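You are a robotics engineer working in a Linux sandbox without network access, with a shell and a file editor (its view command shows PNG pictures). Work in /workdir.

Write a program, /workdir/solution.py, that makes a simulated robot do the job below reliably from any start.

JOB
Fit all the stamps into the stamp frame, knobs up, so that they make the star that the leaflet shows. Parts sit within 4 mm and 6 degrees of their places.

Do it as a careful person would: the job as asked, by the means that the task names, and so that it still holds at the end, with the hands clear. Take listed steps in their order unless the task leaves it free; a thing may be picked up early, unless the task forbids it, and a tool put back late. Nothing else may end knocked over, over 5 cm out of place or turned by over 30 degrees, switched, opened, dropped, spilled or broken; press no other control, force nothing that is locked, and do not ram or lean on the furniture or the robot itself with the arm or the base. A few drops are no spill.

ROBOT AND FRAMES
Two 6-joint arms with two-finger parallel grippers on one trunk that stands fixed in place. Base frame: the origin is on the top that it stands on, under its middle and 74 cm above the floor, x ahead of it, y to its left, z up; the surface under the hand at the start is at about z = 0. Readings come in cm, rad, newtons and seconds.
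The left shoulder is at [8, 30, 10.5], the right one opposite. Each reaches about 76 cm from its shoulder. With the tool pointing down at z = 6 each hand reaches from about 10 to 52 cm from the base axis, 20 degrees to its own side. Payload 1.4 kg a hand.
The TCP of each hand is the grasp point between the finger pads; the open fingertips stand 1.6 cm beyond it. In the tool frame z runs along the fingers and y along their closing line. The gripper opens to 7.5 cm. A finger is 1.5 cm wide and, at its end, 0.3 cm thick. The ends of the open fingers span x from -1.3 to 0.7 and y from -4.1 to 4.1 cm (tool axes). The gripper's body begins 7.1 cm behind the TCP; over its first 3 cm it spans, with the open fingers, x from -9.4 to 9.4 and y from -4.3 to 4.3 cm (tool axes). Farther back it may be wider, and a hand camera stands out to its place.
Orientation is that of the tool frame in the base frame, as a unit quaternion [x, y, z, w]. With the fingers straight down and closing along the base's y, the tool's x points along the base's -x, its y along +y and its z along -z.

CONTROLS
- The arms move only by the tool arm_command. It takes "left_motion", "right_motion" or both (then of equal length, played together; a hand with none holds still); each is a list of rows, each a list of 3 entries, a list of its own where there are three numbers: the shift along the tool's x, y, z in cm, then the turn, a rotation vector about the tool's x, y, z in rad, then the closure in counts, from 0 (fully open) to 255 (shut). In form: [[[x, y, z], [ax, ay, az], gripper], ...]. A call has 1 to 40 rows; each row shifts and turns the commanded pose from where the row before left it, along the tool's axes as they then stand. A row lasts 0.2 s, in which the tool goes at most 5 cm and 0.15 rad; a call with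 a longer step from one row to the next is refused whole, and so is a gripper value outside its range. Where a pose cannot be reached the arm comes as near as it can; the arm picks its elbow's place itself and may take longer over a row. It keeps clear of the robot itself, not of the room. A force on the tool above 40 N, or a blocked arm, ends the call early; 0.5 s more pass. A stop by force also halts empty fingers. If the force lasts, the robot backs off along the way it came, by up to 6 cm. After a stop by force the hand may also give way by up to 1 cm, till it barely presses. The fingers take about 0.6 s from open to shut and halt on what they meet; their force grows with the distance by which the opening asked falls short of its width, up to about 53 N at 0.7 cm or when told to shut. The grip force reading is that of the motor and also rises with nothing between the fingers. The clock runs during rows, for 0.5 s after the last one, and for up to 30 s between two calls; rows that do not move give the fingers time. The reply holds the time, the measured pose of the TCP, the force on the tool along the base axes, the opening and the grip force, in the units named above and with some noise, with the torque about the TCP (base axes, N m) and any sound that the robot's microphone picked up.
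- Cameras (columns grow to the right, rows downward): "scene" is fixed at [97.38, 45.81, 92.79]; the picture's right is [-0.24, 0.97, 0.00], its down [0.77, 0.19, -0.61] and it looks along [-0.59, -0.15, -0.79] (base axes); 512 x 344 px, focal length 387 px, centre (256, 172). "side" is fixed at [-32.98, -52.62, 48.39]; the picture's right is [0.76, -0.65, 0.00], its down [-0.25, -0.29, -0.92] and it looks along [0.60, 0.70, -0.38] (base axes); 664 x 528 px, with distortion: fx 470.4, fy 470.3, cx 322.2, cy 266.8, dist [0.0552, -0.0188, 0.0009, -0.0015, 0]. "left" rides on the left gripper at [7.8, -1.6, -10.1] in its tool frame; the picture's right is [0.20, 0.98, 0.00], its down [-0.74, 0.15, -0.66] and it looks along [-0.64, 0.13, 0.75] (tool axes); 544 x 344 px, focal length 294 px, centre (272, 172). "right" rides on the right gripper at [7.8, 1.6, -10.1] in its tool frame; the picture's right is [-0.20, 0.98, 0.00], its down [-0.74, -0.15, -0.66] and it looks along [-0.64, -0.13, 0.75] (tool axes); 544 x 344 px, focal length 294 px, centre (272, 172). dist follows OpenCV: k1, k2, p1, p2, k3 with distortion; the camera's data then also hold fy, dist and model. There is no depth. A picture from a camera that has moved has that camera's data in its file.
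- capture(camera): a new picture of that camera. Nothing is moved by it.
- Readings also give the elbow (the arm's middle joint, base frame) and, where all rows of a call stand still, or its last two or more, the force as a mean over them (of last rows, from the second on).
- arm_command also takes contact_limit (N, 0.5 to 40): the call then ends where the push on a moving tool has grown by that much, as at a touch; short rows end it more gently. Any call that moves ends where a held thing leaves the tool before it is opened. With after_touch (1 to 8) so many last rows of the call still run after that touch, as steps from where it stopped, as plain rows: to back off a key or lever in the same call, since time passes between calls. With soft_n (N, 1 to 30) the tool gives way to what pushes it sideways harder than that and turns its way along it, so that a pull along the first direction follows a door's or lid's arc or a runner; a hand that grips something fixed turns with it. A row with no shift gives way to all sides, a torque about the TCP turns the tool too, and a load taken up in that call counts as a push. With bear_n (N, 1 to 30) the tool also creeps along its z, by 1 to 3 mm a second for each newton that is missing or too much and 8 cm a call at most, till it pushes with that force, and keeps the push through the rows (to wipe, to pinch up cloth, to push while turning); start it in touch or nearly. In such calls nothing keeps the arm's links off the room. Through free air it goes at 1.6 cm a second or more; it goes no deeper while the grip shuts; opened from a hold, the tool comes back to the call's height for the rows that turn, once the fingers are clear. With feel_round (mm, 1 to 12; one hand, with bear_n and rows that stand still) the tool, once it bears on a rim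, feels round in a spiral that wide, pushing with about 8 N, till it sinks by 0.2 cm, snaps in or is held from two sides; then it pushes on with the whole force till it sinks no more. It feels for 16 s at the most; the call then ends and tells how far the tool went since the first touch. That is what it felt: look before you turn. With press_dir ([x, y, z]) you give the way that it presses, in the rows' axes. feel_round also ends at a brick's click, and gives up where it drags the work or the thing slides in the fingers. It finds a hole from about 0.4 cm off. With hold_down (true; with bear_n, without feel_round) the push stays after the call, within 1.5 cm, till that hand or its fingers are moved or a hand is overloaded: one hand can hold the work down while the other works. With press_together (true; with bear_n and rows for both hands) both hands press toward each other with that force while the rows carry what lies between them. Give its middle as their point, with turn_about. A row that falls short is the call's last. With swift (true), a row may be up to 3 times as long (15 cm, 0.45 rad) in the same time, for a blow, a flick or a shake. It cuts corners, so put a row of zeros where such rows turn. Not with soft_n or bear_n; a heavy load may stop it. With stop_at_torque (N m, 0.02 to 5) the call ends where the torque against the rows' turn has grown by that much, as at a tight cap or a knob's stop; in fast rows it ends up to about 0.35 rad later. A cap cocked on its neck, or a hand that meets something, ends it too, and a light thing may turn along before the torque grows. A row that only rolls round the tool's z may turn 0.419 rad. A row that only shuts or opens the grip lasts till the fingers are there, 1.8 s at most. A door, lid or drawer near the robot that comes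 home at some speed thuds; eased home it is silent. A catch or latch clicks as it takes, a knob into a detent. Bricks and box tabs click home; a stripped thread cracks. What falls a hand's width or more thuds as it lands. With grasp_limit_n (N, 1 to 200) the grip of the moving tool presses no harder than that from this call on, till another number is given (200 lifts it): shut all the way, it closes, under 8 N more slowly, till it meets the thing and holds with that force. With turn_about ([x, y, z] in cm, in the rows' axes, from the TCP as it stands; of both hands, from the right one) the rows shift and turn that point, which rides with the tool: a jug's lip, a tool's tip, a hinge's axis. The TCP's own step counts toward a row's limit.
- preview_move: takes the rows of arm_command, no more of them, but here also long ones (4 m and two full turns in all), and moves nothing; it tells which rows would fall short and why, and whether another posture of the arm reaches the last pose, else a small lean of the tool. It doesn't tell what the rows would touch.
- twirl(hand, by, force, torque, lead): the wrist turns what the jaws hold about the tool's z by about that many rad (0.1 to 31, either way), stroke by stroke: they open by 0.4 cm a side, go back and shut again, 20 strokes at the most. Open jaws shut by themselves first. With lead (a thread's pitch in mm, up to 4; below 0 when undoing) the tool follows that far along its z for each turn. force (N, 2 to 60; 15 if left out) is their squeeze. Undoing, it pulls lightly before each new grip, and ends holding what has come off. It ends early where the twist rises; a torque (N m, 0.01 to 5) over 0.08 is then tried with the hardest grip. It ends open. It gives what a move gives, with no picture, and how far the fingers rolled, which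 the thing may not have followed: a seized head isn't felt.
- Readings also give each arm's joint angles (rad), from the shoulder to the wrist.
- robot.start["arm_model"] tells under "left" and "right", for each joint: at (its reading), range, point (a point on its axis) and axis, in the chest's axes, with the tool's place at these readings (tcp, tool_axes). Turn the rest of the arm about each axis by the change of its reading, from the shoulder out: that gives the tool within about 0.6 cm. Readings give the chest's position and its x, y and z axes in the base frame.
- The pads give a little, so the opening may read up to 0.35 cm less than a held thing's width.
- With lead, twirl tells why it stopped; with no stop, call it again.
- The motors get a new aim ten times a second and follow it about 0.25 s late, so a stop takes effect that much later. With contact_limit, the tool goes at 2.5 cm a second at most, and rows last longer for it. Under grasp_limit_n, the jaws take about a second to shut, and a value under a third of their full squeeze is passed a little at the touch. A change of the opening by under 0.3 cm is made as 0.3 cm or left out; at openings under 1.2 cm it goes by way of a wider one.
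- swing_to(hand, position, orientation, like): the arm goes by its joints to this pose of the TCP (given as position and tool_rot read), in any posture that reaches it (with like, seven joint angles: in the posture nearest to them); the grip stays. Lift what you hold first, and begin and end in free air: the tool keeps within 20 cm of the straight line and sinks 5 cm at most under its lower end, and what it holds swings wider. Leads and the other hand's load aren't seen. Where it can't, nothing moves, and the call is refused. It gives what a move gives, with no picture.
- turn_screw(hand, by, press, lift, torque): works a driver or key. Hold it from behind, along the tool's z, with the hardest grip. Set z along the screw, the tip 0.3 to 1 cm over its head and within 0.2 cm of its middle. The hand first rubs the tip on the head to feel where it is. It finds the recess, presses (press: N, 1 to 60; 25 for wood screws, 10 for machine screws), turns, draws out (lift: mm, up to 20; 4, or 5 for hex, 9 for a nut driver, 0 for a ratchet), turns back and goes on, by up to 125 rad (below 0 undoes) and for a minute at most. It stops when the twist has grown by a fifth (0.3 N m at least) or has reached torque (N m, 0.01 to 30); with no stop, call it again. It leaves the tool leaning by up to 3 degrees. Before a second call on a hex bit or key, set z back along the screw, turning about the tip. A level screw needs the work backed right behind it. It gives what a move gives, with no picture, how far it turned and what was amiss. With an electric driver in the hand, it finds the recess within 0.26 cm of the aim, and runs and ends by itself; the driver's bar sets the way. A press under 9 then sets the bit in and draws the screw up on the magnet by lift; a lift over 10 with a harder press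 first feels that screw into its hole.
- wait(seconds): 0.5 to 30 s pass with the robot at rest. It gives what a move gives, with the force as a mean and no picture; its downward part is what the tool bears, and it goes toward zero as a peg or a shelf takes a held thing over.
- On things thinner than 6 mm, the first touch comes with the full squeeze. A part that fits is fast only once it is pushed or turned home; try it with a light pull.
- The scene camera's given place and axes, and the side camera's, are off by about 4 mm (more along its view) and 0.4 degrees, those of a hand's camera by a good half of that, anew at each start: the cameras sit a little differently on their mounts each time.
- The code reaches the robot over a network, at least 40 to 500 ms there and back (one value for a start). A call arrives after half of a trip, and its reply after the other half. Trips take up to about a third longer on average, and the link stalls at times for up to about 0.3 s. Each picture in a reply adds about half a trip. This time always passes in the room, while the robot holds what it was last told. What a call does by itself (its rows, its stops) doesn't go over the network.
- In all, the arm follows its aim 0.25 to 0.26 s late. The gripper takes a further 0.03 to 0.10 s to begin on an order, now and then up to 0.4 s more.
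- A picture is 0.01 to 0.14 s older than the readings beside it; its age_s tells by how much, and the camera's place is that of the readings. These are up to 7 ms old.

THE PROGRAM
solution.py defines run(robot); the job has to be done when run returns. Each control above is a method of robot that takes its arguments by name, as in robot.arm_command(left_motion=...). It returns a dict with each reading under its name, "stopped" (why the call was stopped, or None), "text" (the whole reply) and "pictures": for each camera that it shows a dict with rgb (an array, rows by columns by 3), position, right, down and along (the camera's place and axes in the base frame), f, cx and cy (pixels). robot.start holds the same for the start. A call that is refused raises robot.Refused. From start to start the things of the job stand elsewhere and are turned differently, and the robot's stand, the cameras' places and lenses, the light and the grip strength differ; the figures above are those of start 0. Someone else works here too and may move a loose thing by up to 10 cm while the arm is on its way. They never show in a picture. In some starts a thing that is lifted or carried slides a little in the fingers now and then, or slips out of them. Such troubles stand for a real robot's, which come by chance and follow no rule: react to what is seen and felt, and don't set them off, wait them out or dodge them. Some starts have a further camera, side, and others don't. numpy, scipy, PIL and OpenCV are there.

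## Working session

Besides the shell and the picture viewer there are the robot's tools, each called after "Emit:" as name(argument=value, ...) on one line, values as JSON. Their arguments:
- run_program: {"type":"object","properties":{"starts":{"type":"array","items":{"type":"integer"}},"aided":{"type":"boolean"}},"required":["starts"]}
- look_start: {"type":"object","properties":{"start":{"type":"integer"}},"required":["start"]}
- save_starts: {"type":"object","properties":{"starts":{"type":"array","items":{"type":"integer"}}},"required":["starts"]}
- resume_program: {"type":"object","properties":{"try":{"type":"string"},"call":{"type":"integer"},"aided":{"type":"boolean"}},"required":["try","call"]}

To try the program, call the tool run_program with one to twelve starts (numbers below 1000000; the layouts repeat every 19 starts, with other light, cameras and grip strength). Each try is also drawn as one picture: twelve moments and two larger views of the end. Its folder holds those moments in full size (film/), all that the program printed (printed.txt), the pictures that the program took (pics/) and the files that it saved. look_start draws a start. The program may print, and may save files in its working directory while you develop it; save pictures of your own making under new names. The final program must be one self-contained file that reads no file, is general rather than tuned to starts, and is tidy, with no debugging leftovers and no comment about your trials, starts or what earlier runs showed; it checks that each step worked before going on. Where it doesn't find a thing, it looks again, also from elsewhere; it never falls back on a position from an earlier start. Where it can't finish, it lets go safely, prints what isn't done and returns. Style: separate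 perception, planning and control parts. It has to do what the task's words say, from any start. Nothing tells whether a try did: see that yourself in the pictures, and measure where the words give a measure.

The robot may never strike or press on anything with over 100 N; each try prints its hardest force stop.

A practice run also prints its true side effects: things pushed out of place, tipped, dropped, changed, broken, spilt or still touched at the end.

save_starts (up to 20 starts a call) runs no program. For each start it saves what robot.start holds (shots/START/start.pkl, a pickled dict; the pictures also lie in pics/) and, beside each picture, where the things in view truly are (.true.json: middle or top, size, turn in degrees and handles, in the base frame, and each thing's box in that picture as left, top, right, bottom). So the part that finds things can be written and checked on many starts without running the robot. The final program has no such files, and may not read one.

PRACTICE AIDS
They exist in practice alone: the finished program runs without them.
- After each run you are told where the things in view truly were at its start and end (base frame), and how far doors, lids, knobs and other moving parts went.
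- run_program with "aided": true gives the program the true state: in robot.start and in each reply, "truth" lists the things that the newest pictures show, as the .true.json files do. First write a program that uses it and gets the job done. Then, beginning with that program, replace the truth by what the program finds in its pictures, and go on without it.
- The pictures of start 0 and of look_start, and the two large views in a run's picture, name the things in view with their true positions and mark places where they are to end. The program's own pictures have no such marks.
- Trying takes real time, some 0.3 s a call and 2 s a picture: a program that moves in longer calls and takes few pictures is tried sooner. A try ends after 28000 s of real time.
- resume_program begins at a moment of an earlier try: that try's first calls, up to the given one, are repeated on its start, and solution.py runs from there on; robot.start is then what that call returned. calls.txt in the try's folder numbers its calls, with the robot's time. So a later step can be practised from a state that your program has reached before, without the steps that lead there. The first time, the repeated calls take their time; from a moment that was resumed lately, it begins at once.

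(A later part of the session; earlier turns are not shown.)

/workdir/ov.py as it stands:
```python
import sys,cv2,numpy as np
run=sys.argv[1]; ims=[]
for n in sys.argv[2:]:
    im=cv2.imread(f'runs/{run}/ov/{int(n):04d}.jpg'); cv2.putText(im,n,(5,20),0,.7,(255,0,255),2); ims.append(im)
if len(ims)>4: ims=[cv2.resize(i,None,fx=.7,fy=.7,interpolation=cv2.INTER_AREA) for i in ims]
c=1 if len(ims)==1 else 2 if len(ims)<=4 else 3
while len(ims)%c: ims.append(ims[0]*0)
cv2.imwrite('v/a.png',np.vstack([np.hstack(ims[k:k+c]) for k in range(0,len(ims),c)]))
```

View /workdir/runs/007_start10/film.png

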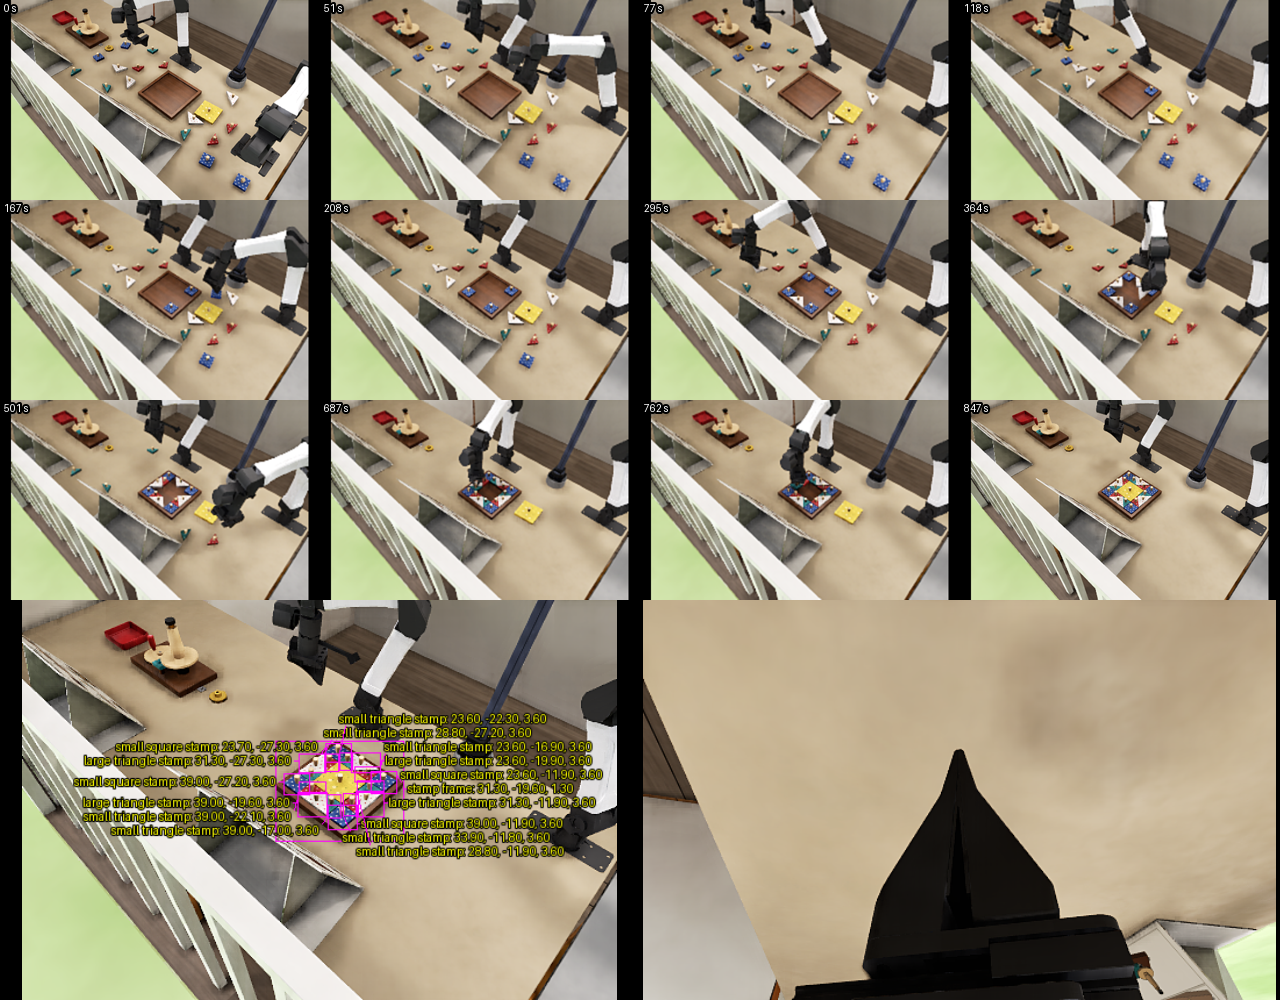

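```bash
cd /workdir; grep -v look runs/007_start10/trace.txt | grep -v grip | cut -c1-150; echo; grep -v look runs/007_start3/trace.txt | grep -v grip | cut -c1-150 | head -80
```

```text
[41 75s 74] PICK right blue#84(19.2,-67.9,0.00,25/0.0) tilt 10 cost 0.41 -> [7.62 7.62]
[49 84s 83] PUT right blue#84(19.2,-67.8,6.92,25/0.7) tilt 10 cost 0.09 -> [7.62 7.62]
[54 91s 92]   steer 0.129 tol 0.179
[65 100s 102]   steer 0.017 tol 0.07
[68 103s 105] PLACED blue off [-0.07 -0.03] 0.0 of 1
[68 103s 105] PICK right blue#96(38.2,-70.8,-0.01,82/0.0) tilt 20 cost 2.81 -> [-7.62  7.62]
[72 110s 110] SETBACK the stamp lies differently than planned
[77 118s 116] PICK right blue#96(37.0,-64.8,-0.00,83/0.0) tilt 20 cost 0.54 -> [ 7.62 -7.62]
[86 127s 124] PUT right blue#96(36.9,-64.8,7.23,83/0.3) tilt 20 cost 0.07 -> [ 7.62 -7.62]
[91 134s 132]   steer 0.06 tol 0.179
[101 142s 143]   steer 0.052 tol 0.07
[104 145s 146] PLACED blue off [-0.03  0.01] -0.2 of 2
[104 145s 146] PICK left blue#72(46.4,30.7,-0.00,6/0.0) tilt 10 cost 1.6 -> [16.   -1.95]
[115 161s 157] RELAY left blue#72(46.3,30.7,6.85,7/1.4) tilt 10 cost 1.42 -> [16.   -1.96]
[120 168s 165]   steer 0.081 tol 0.15
[123 171s 168] PICK right blue#72(15.9,-1.9,-0.00,-60/0.0) tilt 10 cost 0.26 -> [-7.62 -7.62]
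[132 187s 181] PUT right blue#72(16.1,-2.0,6.86,-60/0.6) tilt 10 cost 0.11 -> [-7.62 -7.62]
[139 195s 190]   steer 0.055 tol 0.179
[147 201s 199]   steer 0.046 tol 0.07
[150 204s 202] PLACED blue off [0.12 0.03] -0.0 of 3
[150 204s 202] PICK left blue#78(48.2,15.5,-0.00,12/0.0) tilt 10 cost 1.65 -> [16.   -1.87]
[159 218s 214] RELAY left blue#78(48.3,15.5,7.74,12/2.0) tilt 10 cost 1.3 -> [16.   -1.96]
[165 226s 223]   steer 0.098 tol 0.15
[168 229s 225] PICK right blue#78(15.9,-1.9,-0.00,-40/0.0) tilt 10 cost 0.3 -> [-7.62  7.62]
[178 247s 239] PUT right blue#78(15.9,-2.2,7.29,-40/1.3) tilt 10 cost 0.13 -> [-7.62  7.62]
[183 252s 246]   steer 0.147 tol 0.179
[187 256s 250]   steer 0.04 tol 0.07
[190 259s 253] PLACED blue off [ 0.03 -0.08] 0.0 of 4
[190 259s 253] PICK right white#126(39.3,-41.7,0.01,52/0.1) tilt 10 cost 0.23 -> [-0.   -8.47]
[198 269s 262] PUT right white#126(39.3,-41.7,6.89,52/0.5) tilt 10 cost 0.1 -> [-0.   -8.47]
[208 278s 272]   steer 0.079 tol 0.085
[217 285s 281]   steer 0.089 tol 0.07
[220 288s 284] PLACED white off [0.11 0.08] -0.1 of 5
[220 288s 285] PICK right white#90(36.4,-54.3,0.01,-65/0.1) tilt 10 cost 0.25 -> [-8.47  0.  ]
[229 299s 295] PUT right white#90(36.2,-54.3,7.01,-65/0.5) tilt 10 cost 0.1 -> [-8.47  0.  ]
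[235 306s 303]   steer 0.082 tol 0.091
[245 314s 314]   steer 0.033 tol 0.07
[248 317s 317] PLACED white off [0.03 0.01] 0.2 of 6
[248 317s 317] PICK right white#144(35.8,-1.1,-0.00,-93/0.2) tilt 10 cost 0.29 -> [0.   8.47]
[257 328s 328] PUT right white#144(35.8,-1.2,7.29,-93/0.6) tilt 10 cost 0.11 -> [0.   8.47]
[269 339s 342]   steer 0.082 tol 0.092
[276 346s 351]   steer 0.038 tol 0.07
[279 349s 354] PLACED white off [ 0.06 -0.11] 0.4 of 7
[279 349s 354] PICK right white#168(11.7,5.0,0.01,50/0.1) tilt 0 cost 1.0 -> [ 8.47 -0.  ]
[287 359s 363] PUT right white#168(11.6,4.8,7.04,50/0.6) tilt 1 cost 0.32 -> [ 8.47 -0.  ]
[295 369s 375]   steer 0.081 tol 0.115
[302 374s 383]   steer 0.077 tol 0.07
[305 378s 386] PLACED white off [-0.04  0.06] -0.0 of 8
[305 378s 387] PICK right red#162(27.5,14.0,0.00,176/0.1) tilt 20 cost 0.56 -> [-3.39 -6.77]
[314 388s 395] PUT right red#162(27.5,14.1,7.90,176/2.9) tilt 23 cost 0.06 -> [-3.39 -6.77]
[322 397s 405]   steer 0.156 tol 0.178
[333 406s 417]   steer 0.086 tol 0.07
[336 409s 420] PLACED red off [0.1  0.08] 0.3 of 9
[336 409s 421] PICK right red#102(28.8,-46.1,-0.01,-38/0.0) tilt 20 cost 0.58 -> [-6.77  3.39]
[344 420s 429] PUT right red#102(28.7,-46.1,7.23,-39/3.6) tilt 23 cost 0.12 -> [-6.77  3.39]
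[350 428s 437]   steer 0.143 tol 0.176
[357 434s 445]   steer 0.057 tol 0.07
[360 437s 448] PLACED red off [ 0.11 -0.01] 1.0 of 10
[360 437s 449] PICK right red#132(16.8,-36.9,-0.00,-12/0.0) tilt 10 cost 1.0 -> [ 30.  -45.9]
[369 450s 459] RELAY right red#132(16.9,-37.0,7.27,-14/2.8) tilt 10 cost 0.77 -> [ 30.  -45.9]
[375 456s 467]   steer 0.09 tol 0.15
[378 460s 470] PICK right red#132(29.9,-46.0,0.00,22/0.0) tilt 10 cost 0.75 -> [ 6.77 -3.39]
[386 469s 479] PUT right red#132(29.9,-45.9,7.02,23/1.7) tilt 10 cost 0.43 -> [ 6.77 -3.39]
[391 479s 489]   steer 0.156 tol 0.177
[403 488s 504]   steer 0.093 tol 0.07
[406 492s 507] PLACED red off [-0.03  0.08] -0.9 of 11
[406 492s 507] PICK left red#150(38.6,12.2,-0.02,5/0.0) tilt 20 cost 0.6 -> [3.39 6.77]
[416 509s 520] PUT left red#150(38.3,12.5,6.94,3/4.0) tilt 23 cost 0.1 -> [3.39 6.77]
[421 515s 527]   steer 0.168 tol 0.174
[433 524s 540]   steer 0.056 tol 0.07
[436 528s 544] PLACED red off [-0.16 -0.3 ] 0.6 of 12
[436 528s 544] PICK right teal#108(11.7,-51.4,0.00,-44/0.0) tilt 10 cost 0.49 -> [ 3.39 -6.77]
[445 544s 555] PUT right teal#108(11.6,-51.3,7.17,-45/0.6) tilt 10 cost 0.26 -> [ 3.39 -6.77]
[450 550s 563]   steer 0.154 tol 0.175
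[460 558s 576]   steer 0.142 tol 0.07
[463 562s 580] PLACED teal off [-0.05  0.06] -0.1 of 13
[463 562s 580] PICK right teal#180(50.4,-47.3,0.01,75/0.0) tilt 20 cost 0.53 -> [6.77 3.39]
[471 571s 589] PUT right teal#180(50.6,-47.3,7.83,75/0.5) tilt 21 cost 0.06 -> [6.77 3.39]
[477 579s 598]   steer 0.129 tol 0.175
[486 586s 610]   steer 0.09 tol 0.07
[489 590s 614] PLACED teal off [-0.05 -0.03] -0.4 of 14
[489 590s 614] PICK right teal#138(44.4,0.9,-0.02,-169/0.1) tilt 20 cost 0.71 -> [-3.39  6.77]
[497 600s 622] PUT right teal#138(44.4,1.0,8.19,-168/0.8) tilt 21 cost 0.18 -> [-3.39  6.77]
[502 606s 631]   steer 0.09 tol 0.176
[509 612s 639]   steer 0.102 tol 0.07
[512 615s 643] PLACED teal off [ 0.05 -0.  ] 0.4 of 15
[512 615s 643] PICK right teal#174(54.9,-70.2,-0.00,-180/0.1) tilt 48 cost 4.43 -> [ 32.   -47.91]
[521 628s 652] RELAY right teal#174(53.7,-68.9,6.73,-179/1.7) tilt 48 cost 1.02 -> [ 32.   -47.91]
[531 639s 663]   steer 0.181 tol 0.15
[534 643s 666] PICK right teal#174(32.1,-48.1,0.00,-159/0.0) tilt 20 cost 0.73 -> [-6.77 -3.39]
[542 652s 673] PUT right teal#174(31.9,-47.7,7.17,-157/4.5) tilt 24 cost 0.18 -> [-6.77 -3.39]
[548 660s 682]   steer 0.037 tol 0.178
[560 670s 697]   steer 0.427 tol 0.07
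[560 670s 697] SETBACK the stamp did not get to its place
[562 672s 699] PUT right teal#174(34.2,-26.8,7.01,-45/0.8) tilt 22 cost 0.16 -> [-6.77 -3.39]
[572 681s 710]   steer 0.11 tol 0.176
[582 689s 725]   steer 0.244 tol 0.07
[585 692s 729] PLACED teal off [0.18 0.1 ] -1.0 of 16
[585 692s 731] PICK right red#150(24.4,-16.7,1.62,-45/0.1) tilt 20 cost 0.52 -> [3.39 6.77]
[594 705s 742] PUT right red#150(24.2,-17.0,7.28,-44/1.9) tilt 22 cost 0.07 -> [3.39 6.77]
[599 710s 749]   steer 0.058 tol 0.175
[611 720s 765]   steer 0.478 tol 0.07
[611 720s 765] SETBACK the stamp did not get to its place
[613 722s 769] PUT right red#150(23.8,-16.8,7.16,-46/1.7) tilt 22 cost 0.07 -> [3.39 6.77]
[623 730s 781]   steer 0.067 tol 0.175
[635 740s 798]   steer 0.248 tol 0.07
[638 744s 803] PLACED red off [-0.04 -0.34] -0.9 of 16
[638 744s 805] PICK right teal#174(34.2,-26.7,1.61,-45/0.1) tilt 10 cost 0.37 -> [-6.77 -3.39]
[647 756s 818] PUT right teal#174(34.0,-26.6,7.17,-47/2.7) tilt 12 cost 0.17 -> [-6.77 -3.39]
[654 762s 828]   steer 0.172 tol 0.177
[663 769s 840]   steer 0.174 tol 0.07
[666 773s 843] PLACED teal off [0.04 0.08] -0.3 of 16
[666 773s 846] PICK right red#150(24.5,-16.6,1.62,-48/0.1) tilt 10 cost 0.22 -> [3.39 6.77]
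[674 784s 856] PUT right red#150(24.3,-16.8,7.07,-48/2.2) tilt 12 cost 0.09 -> [3.39 6.77]
[679 788s 863]   steer 0.151 tol 0.175
[689 797s 877]   steer 0.098 tol 0.07
[692 800s 881] PLACED red off [-0.01 -0.09] -0.8 of 16
[692 800s 881] PICK right yellow#156(27.2,1.4,0.00,6/0.2) tilt 10 cost 0.26 -> [0. 0.]
[702 811s 891] PUT right yellow#156(27.1,1.4,7.08,5/0.9) tilt 10 cost 0.1 -> [0. 0.]
[719 826s 911]   steer 0.019 tol 0.06
[729 834s 924]   steer 0.095 tol 0.07
[732 838s 927] PLACED yellow off [-0.04  0.04] -0.1 of 17
[737 847s 934] frame#120(31.0,-20.1,0.01,89/0.0)
[737 847s 934] leaflet#114(51.2,-17.9,0.01,5/0.3)
[737 847s 934] blue#72(38.5,-27.7,1.60,-91/0.3)
[737 847s 934] blue#78(23.3,-27.7,1.61,-90/0.1)
[737 847s 934] blue#84(23.4,-12.3,1.61,90/0.2)
[737 847s 934] white#90(30.9,-28.6,1.62,-1/0.3)
[737 847s 934] blue#96(38.7,-12.5,1.60,180/0.4)
[737 847s 934] red#102(27.6,-26.8,1.62,46/0.4)
[737 847s 934] teal#108(37.9,-16.8,1.60,45/0.2)
[737 847s 934] white#126(39.5,-20.2,1.60,90/0.4)
[737 847s 934] red#132(34.4,-13.2,1.60,-136/0.1)
[737 847s 934] teal#138(24.1,-23.6,1.62,-135/0.2)
[737 847s 934] white#144(22.4,-20.3,1.63,-91/0.2)
[737 847s 934] red#150(24.2,-16.6,1.61,-46/0.1)
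[737 847s 934] yellow#156(30.9,-20.1,1.61,-1/0.1)
[737 847s 934] red#162(37.8,-23.5,1.58,134/0.0)
[737 847s 934] white#168(31.0,-11.6,1.61,179/0.2)
[737 847s 934] teal#174(34.2,-26.9,1.64,-46/0.2)
[737 847s 934] teal#180(27.7,-13.2,1.61,134/0.1)

[40 64s 59] PICK left blue#126(39.6,52.0,-0.01,-16/0.0) tilt 10 cost 0.27 -> [-7.62 -7.62]
[50 78s 71] PUT left blue#126(39.7,51.9,7.03,-17/0.5) tilt 9 cost 0.1 -> [-7.62 -7.62]
[57 86s 81]   steer 0.08 tol 0.179
[69 95s 94]   steer 0.039 tol 0.07
[72 98s 97] PLACED blue off [-0.05  0.04] 0.2 of 1
[72 98s 97] PICK left blue#138(27.7,-11.4,-0.01,-13/0.1) tilt 20 cost 0.56 -> [ 7.62 -7.62]
[80 107s 105] PUT left blue#138(27.7,-11.1,6.80,-12/1.9) tilt 21 cost 0.07 -> [ 7.62 -7.62]
[88 115s 114]   steer 0.064 tol 0.179
[93 118s 119]   steer 0.017 tol 0.07
[96 122s 121] PLACED blue off [-0.04  0.07] 0.8 of 2
[96 122s 121] PICK left blue#72(49.0,61.7,0.01,69/0.0) tilt 20 cost 2.68 -> [7.62 7.62]
[105 135s 132] PUT left blue#72(48.7,61.3,7.13,67/5.4) tilt 25 cost 0.52 -> [7.62 7.62]
[110 141s 138]   steer 0.087 tol 0.179
[122 150s 149]   steer 0.176 tol 0.07
[125 153s 152] PLACED blue off [ 0.02 -0.02] 0.1 of 3
[125 153s 152] PICK right blue#96(56.6,-10.1,0.00,28/0.1) tilt 28 cost 2.68 -> [12.   -7.11]
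[134 165s 162] RELAY right blue#96(56.8,-10.1,7.85,27/2.8) tilt 28 cost 1.65 -> [12.   -7.04]
[140 173s 171]   steer 0.108 tol 0.15
[143 176s 174] PICK left blue#96(11.9,-7.0,0.00,81/0.0) tilt 10 cost 0.3 -> [-7.62  7.62]
[153 194s 189] PUT left blue#96(12.0,-7.0,6.61,81/3.3) tilt 12 cost 0.13 -> [-7.62  7.62]
[158 201s 198]   steer 0.111 tol 0.179
[169 209s 211]   steer 0.108 tol 0.07
[172 213s 215] PLACED blue off [ 0.09 -0.02] -0.3 of 4
[172 213s 215] PICK left white#162(11.2,50.1,-0.00,70/0.0) tilt 10 cost 0.29 -> [-0.   -8.47]
[181 223s 224] PUT left white#162(11.4,50.1,7.30,70/0.3) tilt 10 cost 0.13 -> [-0.   -8.47]
[188 231s 235]   steer 0.064 tol 0.107
[200 240s 248]   steer 0.109 tol 0.07
[203 244s 252] PLACED white off [0.15 0.07] 0.7 of 5
[203 244s 252] PICK left white#78(37.0,40.3,0.01,-98/0.0) tilt 10 cost 0.32 -> [0.   8.47]
[211 253s 260] PUT left white#78(36.8,40.3,7.10,-98/0.3) tilt 10 cost 0.13 -> [0.   8.47]
[221 263s 271]   steer 0.056 tol 0.088
[228 268s 278]   steer 0.052 tol 0.07
[231 271s 281] PLACED white off [0.07 0.01] 0.3 of 6
[231 271s 281] PICK left white#120(44.3,-0.8,0.03,82/0.2) tilt 20 cost 0.56 -> [ 8.47 -0.  ]
[240 282s 292] PUT left white#120(44.3,-0.8,7.78,82/0.3) tilt 21 cost 0.07 -> [ 8.47 -0.  ]
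[260 297s 310]   steer 0.157 tol 0.084
[272 306s 324]   steer 0.125 tol 0.07
[275 310s 328] PLACED white off [-0.12 -0.04] -0.3 of 7
[275 310s 329] PICK right white#180(10.8,4.1,0.00,111/0.0) tilt 10 cost 2.33 -> [14.   -5.13]
[285 325s 342] RELAY right white#180(10.8,4.0,7.00,112/0.5) tilt 10 cost 1.24 -> [16.    0.87]
[291 331s 350]   steer 0.044 tol 0.15
[294 334s 353] PICK left white#162(30.4,11.1,1.63,2/0.2) tilt 10 cost 1.21 -> [36.   42.87]
[304 350s 368] RELAY left white#162(30.5,11.4,7.18,1/1.0) tilt 11 cost 1.08 -> [36.   42.87]
[309 356s 376]   steer 0.066 tol 0.15
[312 359s 378] PICK left white#120(38.5,19.7,1.61,92/0.1) tilt 10 cost 1.52 -> [22.   52.88]
[321 368s 388] RELAY left white#120(38.4,19.9,7.49,92/0.9) tilt 10 cost 1.4 -> [22.   52.87]
[332 379s 400]   steer 0.118 tol 0.15
[335 382s 403] PICK left blue#126(22.7,11.7,1.60,-88/0.1) tilt 10 cost 0.23 -> [-7.62 -7.62]
[343 393s 411] PUT left blue#126(22.8,11.9,7.18,-89/0.3) tilt 10 cost 0.1 -> [-7.62 -7.62]
[349 397s 418]   steer 0.123 tol 0.179
[351 399s 420] SETBACK the stamp has caught on an edge
[353 401s 422] PUT left blue#126(21.4,13.2,7.25,-88/0.3) tilt 10 cost 0.1 -> [-7.62 -7.62]
[358 405s 427]   steer 0.118 tol 0.179
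[360 406s 430] SETBACK the stamp has caught on an edge
[362 408s 432] PUT left blue#126(21.4,13.2,7.24,-88/0.2) tilt 10 cost 0.1 -> [-7.62 -7.62]
[367 412s 438]   steer 0.128 tol 0.179
[369 414s 440] SETBACK the stamp has caught on an edge
[371 416s 443] PUT left blue#126(21.2,13.4,7.24,-88/0.1) tilt 10 cost 0.1 -> [-7.62 -7.62]
[378 421s 449]   steer 0.055 tol 0.179
[380 422s 452] SETBACK the stamp has caught on an edge
[382 424s 454] PUT left blue#126(21.3,13.4,7.24,-88/0.3) tilt 10 cost 0.1 -> [-7.62 -7.62]
[387 428s 459]   steer 0.125 tol 0.179
[389 430s 462] SETBACK the stamp has caught on an edge
[391 431s 465] PUT left blue#126(21.3,13.3,7.30,-88/0.1) tilt 10 cost 0.1 -> [-7.62 -7.62]
[396 435s 470]   steer 0.069 tol 0.179
[408 444s 483]   steer 0.346 tol 0.07
[408 444s 483] SETBACK the stamp did not get to its place
[410 446s 485] PUT left blue#126(20.9,13.4,6.28,-89/2.0) tilt 10 cost 0.1 -> [-7.62 -7.62]
[417 451s 492]   steer 0.121 tol 0.179
[429 460s 505]   steer 0.268 tol 0.07
[430 461s 506] SETBACK stopped in row 1 (left hand): the force on the tool passed its limit at 40 N (the readings are from after the stop); the comman
[433 464s 510] PICK left blue#126(20.6,13.1,2.30,-89/17.6) tilt 10 cost 0.34 -> [-7.62 -7.62]
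[441 471s 517] PUT left blue#126(20.7,12.9,7.58,-89/17.6) tilt 10 cost 0.11 -> [-7.62 -7.62]
[443 473s 519] SETBACK the frame has moved
[445 474s 521] PUT left blue#126(18.7,14.9,8.01,-88/5.0) tilt 11 cost 0.1 -> [-7.62 -7.62]
[447 475s 523] SETBACK the frame has moved
[448 480s 528] frame#174(30.2,19.6,-0.00,2/0.0)
[448 480s 528] leaflet#114(51.6,18.8,0.01,0/0.2)
[448 480s 528] blue#72(37.5,27.4,1.59,1/0.2)
[448 480s 528] white#78(29.9,28.0,1.60,-178/0.1)
```

```bash
cd /workdir && sed -n '/^\[275 /,/^\[351 /p' runs/007_start3/trace.txt | cut -c1-200 | head -40; sed -n '/^\[534 /,/^\[640 /p' runs/007_start10/trace.txt | cut -c1-200 | head -60
```

```text
[275 310s 328]   look l [34.3  22.58 11.24] fr94 wh74 bl80 bl75 wh93 te67 le75 |   
[275 310s 328] PLACED white off [-0.12 -0.04] -0.3 of 7
[275 310s 329] PICK right white#180(10.8,4.1,0.00,111/0.0) tilt 10 cost 2.33 -> [14.   -5.13]
[278 318s 335]   look r [10.88  3.79 10.96] fi93 wh81 fr79 bl85 wh93 bl85 |   
[280 320s 337]   look r [10.74  4.22  6.74] fi94 wh89 fr71 bl92 wh91 |   
[283 324s 340]   grip 0 1.27
[285 325s 342]   look r [10.73  4.04 10.45] whH97 bl82 wh89 |  white#180(10.8,4.0,7.00,112/0.5) [-0.19  0.03  0.37]
[285 325s 342] RELAY right white#180(10.8,4.0,7.00,112/0.5) tilt 10 cost 1.24 -> [16.    0.87]
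[287 327s 345]   look r [15.68  0.98 11.21] whH97 bl81 wh76 re75 re88 wh84 |  white#180(15.8,1.0,7.79,140/1.4) [-0.18 -0.03  0.35]
[291 331s 350]   look r [15.9   0.91  3.44] whH93 bl79 wh81 re77 |  white#180(16.0,0.9,0.09,140/0.5) [-0.15 -0.02  0.28]
[291 331s 350]   steer 0.044 tol 0.15
[292 333s 351]   grip 2.6 2.55
[294 334s 353]   look r [15.89  0.81 10.89] wh79 te86 bl78 wh89 re74 re86 wh74 te88 |   
[294 334s 353] PICK left white#162(30.4,11.1,1.63,2/0.2) tilt 10 cost 1.21 -> [36.   42.87]
[297 343s 360]   look l [28.2  12.82 10.86] wh90 bl100 wh89 te87 te80 re78 te81 le77 bl70 |   
[299 344s 362]   look l [30.52 11.23  8.06] bl66 wh86 wh89 te83 te77 re72 te91 le71 |   
[302 348s 365]   grip 0 1.27
[304 350s 368]   look l [30.34 11.38 10.66] whH98 bl83 wh80 te84 te80 re72 te89 le76 |  white#162(30.5,11.4,7.18,1/1.0) [-0.1   0.05  0.45]
[304 350s 368] RELAY left white#162(30.5,11.4,7.18,1/1.0) tilt 11 cost 1.08 -> [36.   42.87]
[306 353s 372]   look l [33.51 41.65 11.18] whH93 te82 le70 |  white#162(33.4,41.6,7.72,59/4.3) [-0.08  0.04  0.43]
[309 356s 376]   look l [35.87 42.72  3.44] whH91 te75 le80 |  white#162(36.0,42.8,0.00,60/0.4) [-0.07  0.05  0.41]
[309 356s 376]   steer 0.066 tol 0.15
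[310 357s 377]   grip 2.6 2.55
[312 359s 378]   look l [33.33 41.49 11.22] wh93 re88 te80 le72 |   
[312 359s 378] PICK left white#120(38.5,19.7,1.61,92/0.1) tilt 10 cost 1.52 -> [22.   52.88]
[314 361s 381]   look l [35.8  20.38 11.23] wh84 bl90 le82 bl84 |   
[316 363s 382]   look l [38.3  19.8   8.31] wh87 bl85 bl78 le75 |   
[319 367s 385]   grip 0 1.24
[321 368s 388]   look l [38.22 19.88 10.8 ] whH89 bl92 bl91 le83 |  white#120(38.4,19.9,7.49,92/0.9) [-0.19  0.02  0.3 ]
[321 368s 388] RELAY left white#120(38.4,19.9,7.49,92/0.9) tilt 10 cost 1.4 -> [22.   52.87]
[323 372s 392]   look l [20.48 50.63 11.11] whH84 te91 wh83 re83 |  white#120(20.5,50.7,7.73,160/3.9) [-0.22  0.02  0.36]
[329 377s 398]   look l [21.79 52.46  3.36] whH92 re72 te81 |  white#120(21.9,52.7,0.00,160/0.4) [-0.21  0.02  0.35]
[332 379s 400]   look l [21.84 52.54  3.37] whH92 re72 te80 |  white#120(22.0,52.8,0.02,160/0.3) [-0.2   0.02  0.34]
[332 379s 400]   steer 0.118 tol 0.15
[333 381s 401]   grip 2.6 2.55
[335 382s 402]   look l [20.37 50.87 11.06] wh79 re92 te87 wh74 re75 |   
[335 382s 403] PICK left blue#126(22.7,11.7,1.60,-88/0.1) tilt 10 cost 0.23 -> [-7.62 -7.62]
[337 387s 405]   look l [21.35 13.98 11.1 ] bl94 te85 bl72 wh94 bl83 re70 le75 |   
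[339 388s 407]   look l [22.66 12.06  8.27] bl86 te76 bl75 wh94 le73 |   
[341 391s 409]   grip 0 1.24
[534 643s 666]   look r [ 21.79 -41.34  10.99] te91 le100 |   
[534 643s 666] PICK right teal#174(32.1,-48.1,0.00,-159/0.0) tilt 20 cost 0.73 -> [-6.77 -3.39]
[536 646s 667]   look r [ 29.7  -42.94  11.11] te90 |   
[538 647s 669]   look r [ 32.07 -47.46   6.62] te88 |   
[540 651s 671]   grip 0 1.26
[542 652s 673]   look r [ 31.92 -47.71  10.76] teH85 |  teal#174(31.9,-47.7,7.17,-157/4.5) [-0.05 -0.11  0.61]
[542 652s 673] PUT right teal#174(31.9,-47.7,7.17,-157/4.5) tilt 24 cost 0.18 -> [-6.77 -3.39]
[544 657s 678]   look r [ 29.09 -30.63  11.26] teH88 wh87 re89 bl78 te87 te96 wh93 re83 re89 te89 bl75 wh94 bl93 ye98 le98 fr94 |  teal#174(29.0,-30.8,7.68,-46/8.0) [-0.05 -0.1   0.59]
[548 660s 682]   look r [ 33.81 -26.46   7.1 ] bl62 teH87 te92 wh89 bl79 re82 re72 wh92 te66 le95 |  teal#174(34.1,-26.3,3.53,-46/0.6) [-0.06 -0.11  0.6 ]
[548 660s 682]   steer 0.037 tol 0.178
[550 662s 684]   look r [ 33.7  -26.27   5.73] bl77 teH85 te88 wh92 bl83 re83 re79 wh84 te63 le96 |  teal#174(34.0,-26.2,2.14,-46/0.5) [-0.05 -0.11  0.6 ]
[555 666s 690]   look r [ 33.88 -26.8    5.44] fr67 re82 bl74 teH89 te86 wh90 bl80 re82 re76 wh88 te68 le97 |  teal#174(34.2,-26.7,1.85,-46/1.1) [-0.04 -0.12  0.6 ]
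[560 670s 697]   look r [ 33.95 -26.82   5.43] re89 bl75 teH94 te96 wh88 bl84 re82 re76 wh92 te65 le98 |  teal#174(34.2,-26.7,1.83,-46/1.1) [-0.05 -0.13  0.62]
[560 670s 697]   steer 0.427 tol 0.07
[560 670s 697] SETBACK the stamp did not get to its place
[562 672s 699]   look r [ 33.95 -26.87  10.64] teH89 wh95 bl68 te93 wh96 bl73 re83 wh93 te75 ye95 le95 |  teal#174(34.2,-26.8,7.01,-45/0.8) [-0.08 -0.13  0.65]
[562 672s 699] PUT right teal#174(34.2,-26.8,7.01,-45/0.8) tilt 22 cost 0.16 -> [-6.77 -3.39]
[564 674s 702]   look r [ 29.28 -29.81  11.23] teH89 wh99 bl88 re97 te96 te91 bl85 wh95 re84 re87 bl78 te89 wh88 bl82 ye96 le96 |  teal#174(29.2,-30.1,7.61,-47/8.5) [-0.08 -0.12  0.64]
[570 679s 708]   look r [ 33.95 -26.51   7.23] wh96 bl60 teH94 te95 wh90 bl82 re82 re75 wh91 te65 le93 |  teal#174(34.3,-26.4,3.63,-47/0.5) [-0.07 -0.12  0.62]
[572 681s 710]   look r [ 33.74 -26.41   7.14] wh100 bl66 teH94 te93 wh91 bl83 re85 re67 wh91 te67 le95 |  teal#174(34.0,-26.3,3.55,-46/0.1) [-0.06 -0.13  0.61]
[572 681s 710]   steer 0.11 tol 0.176
[574 683s 713]   look r [ 33.84 -26.43   5.73] bl74 teH95 te90 wh91 bl81 re84 re82 wh87 te58 le98 |  teal#174(34.1,-26.4,2.14,-46/0.3) [-0.05 -0.13  0.61]
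[577 685s 717]   look r [ 33.98 -27.01   5.46] re89 bl74 teH93 te89 wh83 bl81 re82 re74 wh91 te64 le96 |  teal#174(34.3,-26.9,1.86,-46/0.3) [-0.05 -0.1   0.62]
[582 689s 725]   look r [ 34.02 -26.97   5.44] re79 bl73 teH91 te87 wh91 bl82 re78 re75 wh90 te64 le100 |  teal#174(34.3,-26.9,1.83,-46/0.2) [-0.05 -0.08  0.62]
[582 689s 725]   steer 0.244 tol 0.07
[583 691s 727]   grip 2.6 2.55
[585 692s 729]   look r [ 29.88 -30.43  11.05] fr91 te79 bl92 wh93 re91 re96 te97 bl80 te90 re81 wh95 re89 bl62 te89 wh93 bl86 ye97 le99 |   
[585 692s 729] PLACED teal off [0.18 0.1 ] -1.0 of 16
[585 692s 731] PICK right red#150(24.4,-16.7,1.62,-45/0.1) tilt 20 cost 0.52 -> [3.39 6.77]
[587 697s 735]   look r [ 20.34 -20.03  11.04] fr97 re95 wh94 te89 bl91 te92 wh84 re92 re91 bl77 wh94 te85 re91 bl89 bl91 ye95 le95 |   
[589 699s 737]   look r [ 24.31 -17.11   8.37] fr71 te90 wh87 re90 re90 bl78 te75 wh89 te97 wh80 re76 re85 te69 wh86 bl82 ye94 le85 |   
[592 703s 740]   grip 0 1.26
[594 705s 742]   look r [ 24.04 -17.14  10.76] fr85 reH74 bl91 te84 wh92 te97 wh87 re83 re84 te66 wh90 bl86 ye95 le83 |  red#150(24.2,-17.0,7.28,-44/1.9) [-0.14 -0.06  0.51]
[594 705s 742] PUT right red#150(24.2,-17.0,7.28,-44/1.9) tilt 22 cost 0.07 -> [3.39 6.77]
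[596 707s 745]   look r [ 20.06 -20.17  11.26] fr93 reH81 wh100 bl88 te91 re95 bl71 wh95 te78 re88 wh89 bl96 ye94 le94 |  red#150(19.8,-20.4,7.87,-45/9.3) [-0.06 -0.1   0.41]
[599 710s 749]   look r [ 24.66 -16.92   7.02] reH81 bl80 te75 wh92 wh83 te90 re77 re86 te68 wh92 bl80 ye94 le85 |  red#150(24.9,-16.9,3.63,-45/0.7) [-0.07 -0.11  0.4 ]
[599 710s 749]   steer 0.058 tol 0.175
[601 712s 752]   look r [ 24.71 -16.89   5.49] reH86 bl80 te86 wh89 wh83 te92 re69 re85 te68 wh89 bl77 ye93 le92 |  red#150(24.9,-16.9,2.11,-45/0.4) [-0.04 -0.08  0.37]
[606 716s 758]   look r [ 24.28 -16.74   5.32] reH86 bl78 te84 wh88 te92 wh86 re74 re81 te67 ye94 bl77 le92 |  red#150(24.5,-16.7,1.95,-46/1.3) [-0.03 -0.08  0.36]
[611 720s 765]   look r [ 24.27 -16.7    5.32] reH83 bl78 te82 wh91 te90 wh81 re72 re86 te63 ye94 bl77 le91 |  red#150(24.5,-16.7,1.95,-46/1.3) [-0.03 -0.07  0.37]
[611 720s 765]   steer 0.478 tol 0.07
[611 720s 765] SETBACK the stamp did not get to its place
[613 722s 769]   look r [ 23.73 -16.74  10.53] fr82 reH74 bl67 te87 wh74 te90 wh79 re79 re85 te69 wh88 bl87 ye94 le84 |  red#150(23.8,-16.8,7.16,-46/1.7) [-0.04 -0.09  0.36]
[613 722s 769] PUT right red#150(23.8,-16.8,7.16,-46/1.7) tilt 22 cost 0.07 -> [3.39 6.77]
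[615 724s 771]   look r [ 19.31 -19.88  11.06] fr96 reH83 wh55 bl91 te88 re92 bl88 wh95 te81 re86 wh84 bl93 ye94 le94 |  red#150(18.9,-20.2,7.76,-45/10.7) [-0.01 -0.08  0.32]
[621 729s 779]   look r [ 24.23 -16.67   6.79] reH80 bl58 te85 wh92 te94 wh83 re74 re83 te67 wh95 bl78 ye95 le83 |  red#150(24.4,-16.6,3.42,-45/1.3) [-0.05 -0.12  0.37]
[623 730s 781]   look r [ 24.31 -16.86   6.78] fr90 reH78 bl74 te74 wh90 te90 wh81 re73 re82 te74 wh98 bl79 ye94 le91 |  red#150(24.6,-16.8,3.39,-46/0.1) [-0.07 -0.13  0.4 ]
[623 730s 781]   steer 0.067 tol 0.175
[625 732s 784]   look r [ 24.24 -16.8    5.47] reH85 bl73 te86 wh94 te90 wh85 re73 re84 te62 wh90 bl72 ye94 le92 |  red#150(24.5,-16.8,2.09,-46/0.1) [-0.03 -0.12  0.37]
[630 736s 791]   look r [ 24.02 -16.73   5.32] reH88 bl78 te87 wh92 te91 wh82 re72 re82 te69 wh96 ye93 bl76 le91 |  red#150(24.2,-16.7,1.96,-46/0.6) [-0.02 -0.09  0.34]
[635 740s 798]   look r [ 24.03 -16.71   5.3 ] reH91 bl79 te89 wh91 te92 wh81 re70 re83 te69 wh100 ye93 bl83 le92 |  red#150(24.2,-16.7,1.95,-46/0.7) [-0.01 -0.09  0.33]
[635 740s 798]   steer 0.248 tol 0.07
[636 742s 801]   grip 2.6 2.55
[638 744s 803]   look r [ 19.2  -19.15  11.01] fr98 re83 wh94 bl84 te86 te93 wh83 re93 re91 bl87 wh94 te81 re88 wh83 bl98 ye94 le92 |   
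[638 744s 803] PLACED red off [-0.04 -0.34] -0.9 of 16
[638 744s 805] PICK right teal#174(34.2,-26.7,1.61,-45/0.1) tilt 10 cost 0.37 -> [-6.77 -3.39]
[640 749s 809]   look r [ 32.15 -28.36  10.57] fr73 re90 te67 bl82 wh92 wh90 re91 re84 te94 wh94 re93 wh91 te84 bl83 ye97 le94 |   
```

```bash
cd /workdir && python ov.py 007_start3 275 283 285 287 291 294 297 299 349
```

```text
[ WARN:0@0.012] global loadsave.cpp:275 findDecoder imread_('runs/007_start3/ov/0283.jpg'): can't open/read file: check file path/integrity
Traceback (most recent call last):
  File "/workdir/ov.py", line 5, in <module>
    if len(ims)>4: ims=[cv2.resize(i,None,fx=.7,fy=.7,interpolation=cv2.INTER_AREA) for i in ims]
                        ~~~~~~~~~~^^^^^^^^^^^^^^^^^^^^^^^^^^^^^^^^^^^^^^^^^^^^^^^^^
cv2.error: OpenCV(4.12.0) /io/opencv/modules/imgproc/src/resize.cpp:4208: error: (-215:Assertion failed) !ssize.empty() in function 'resize'
```

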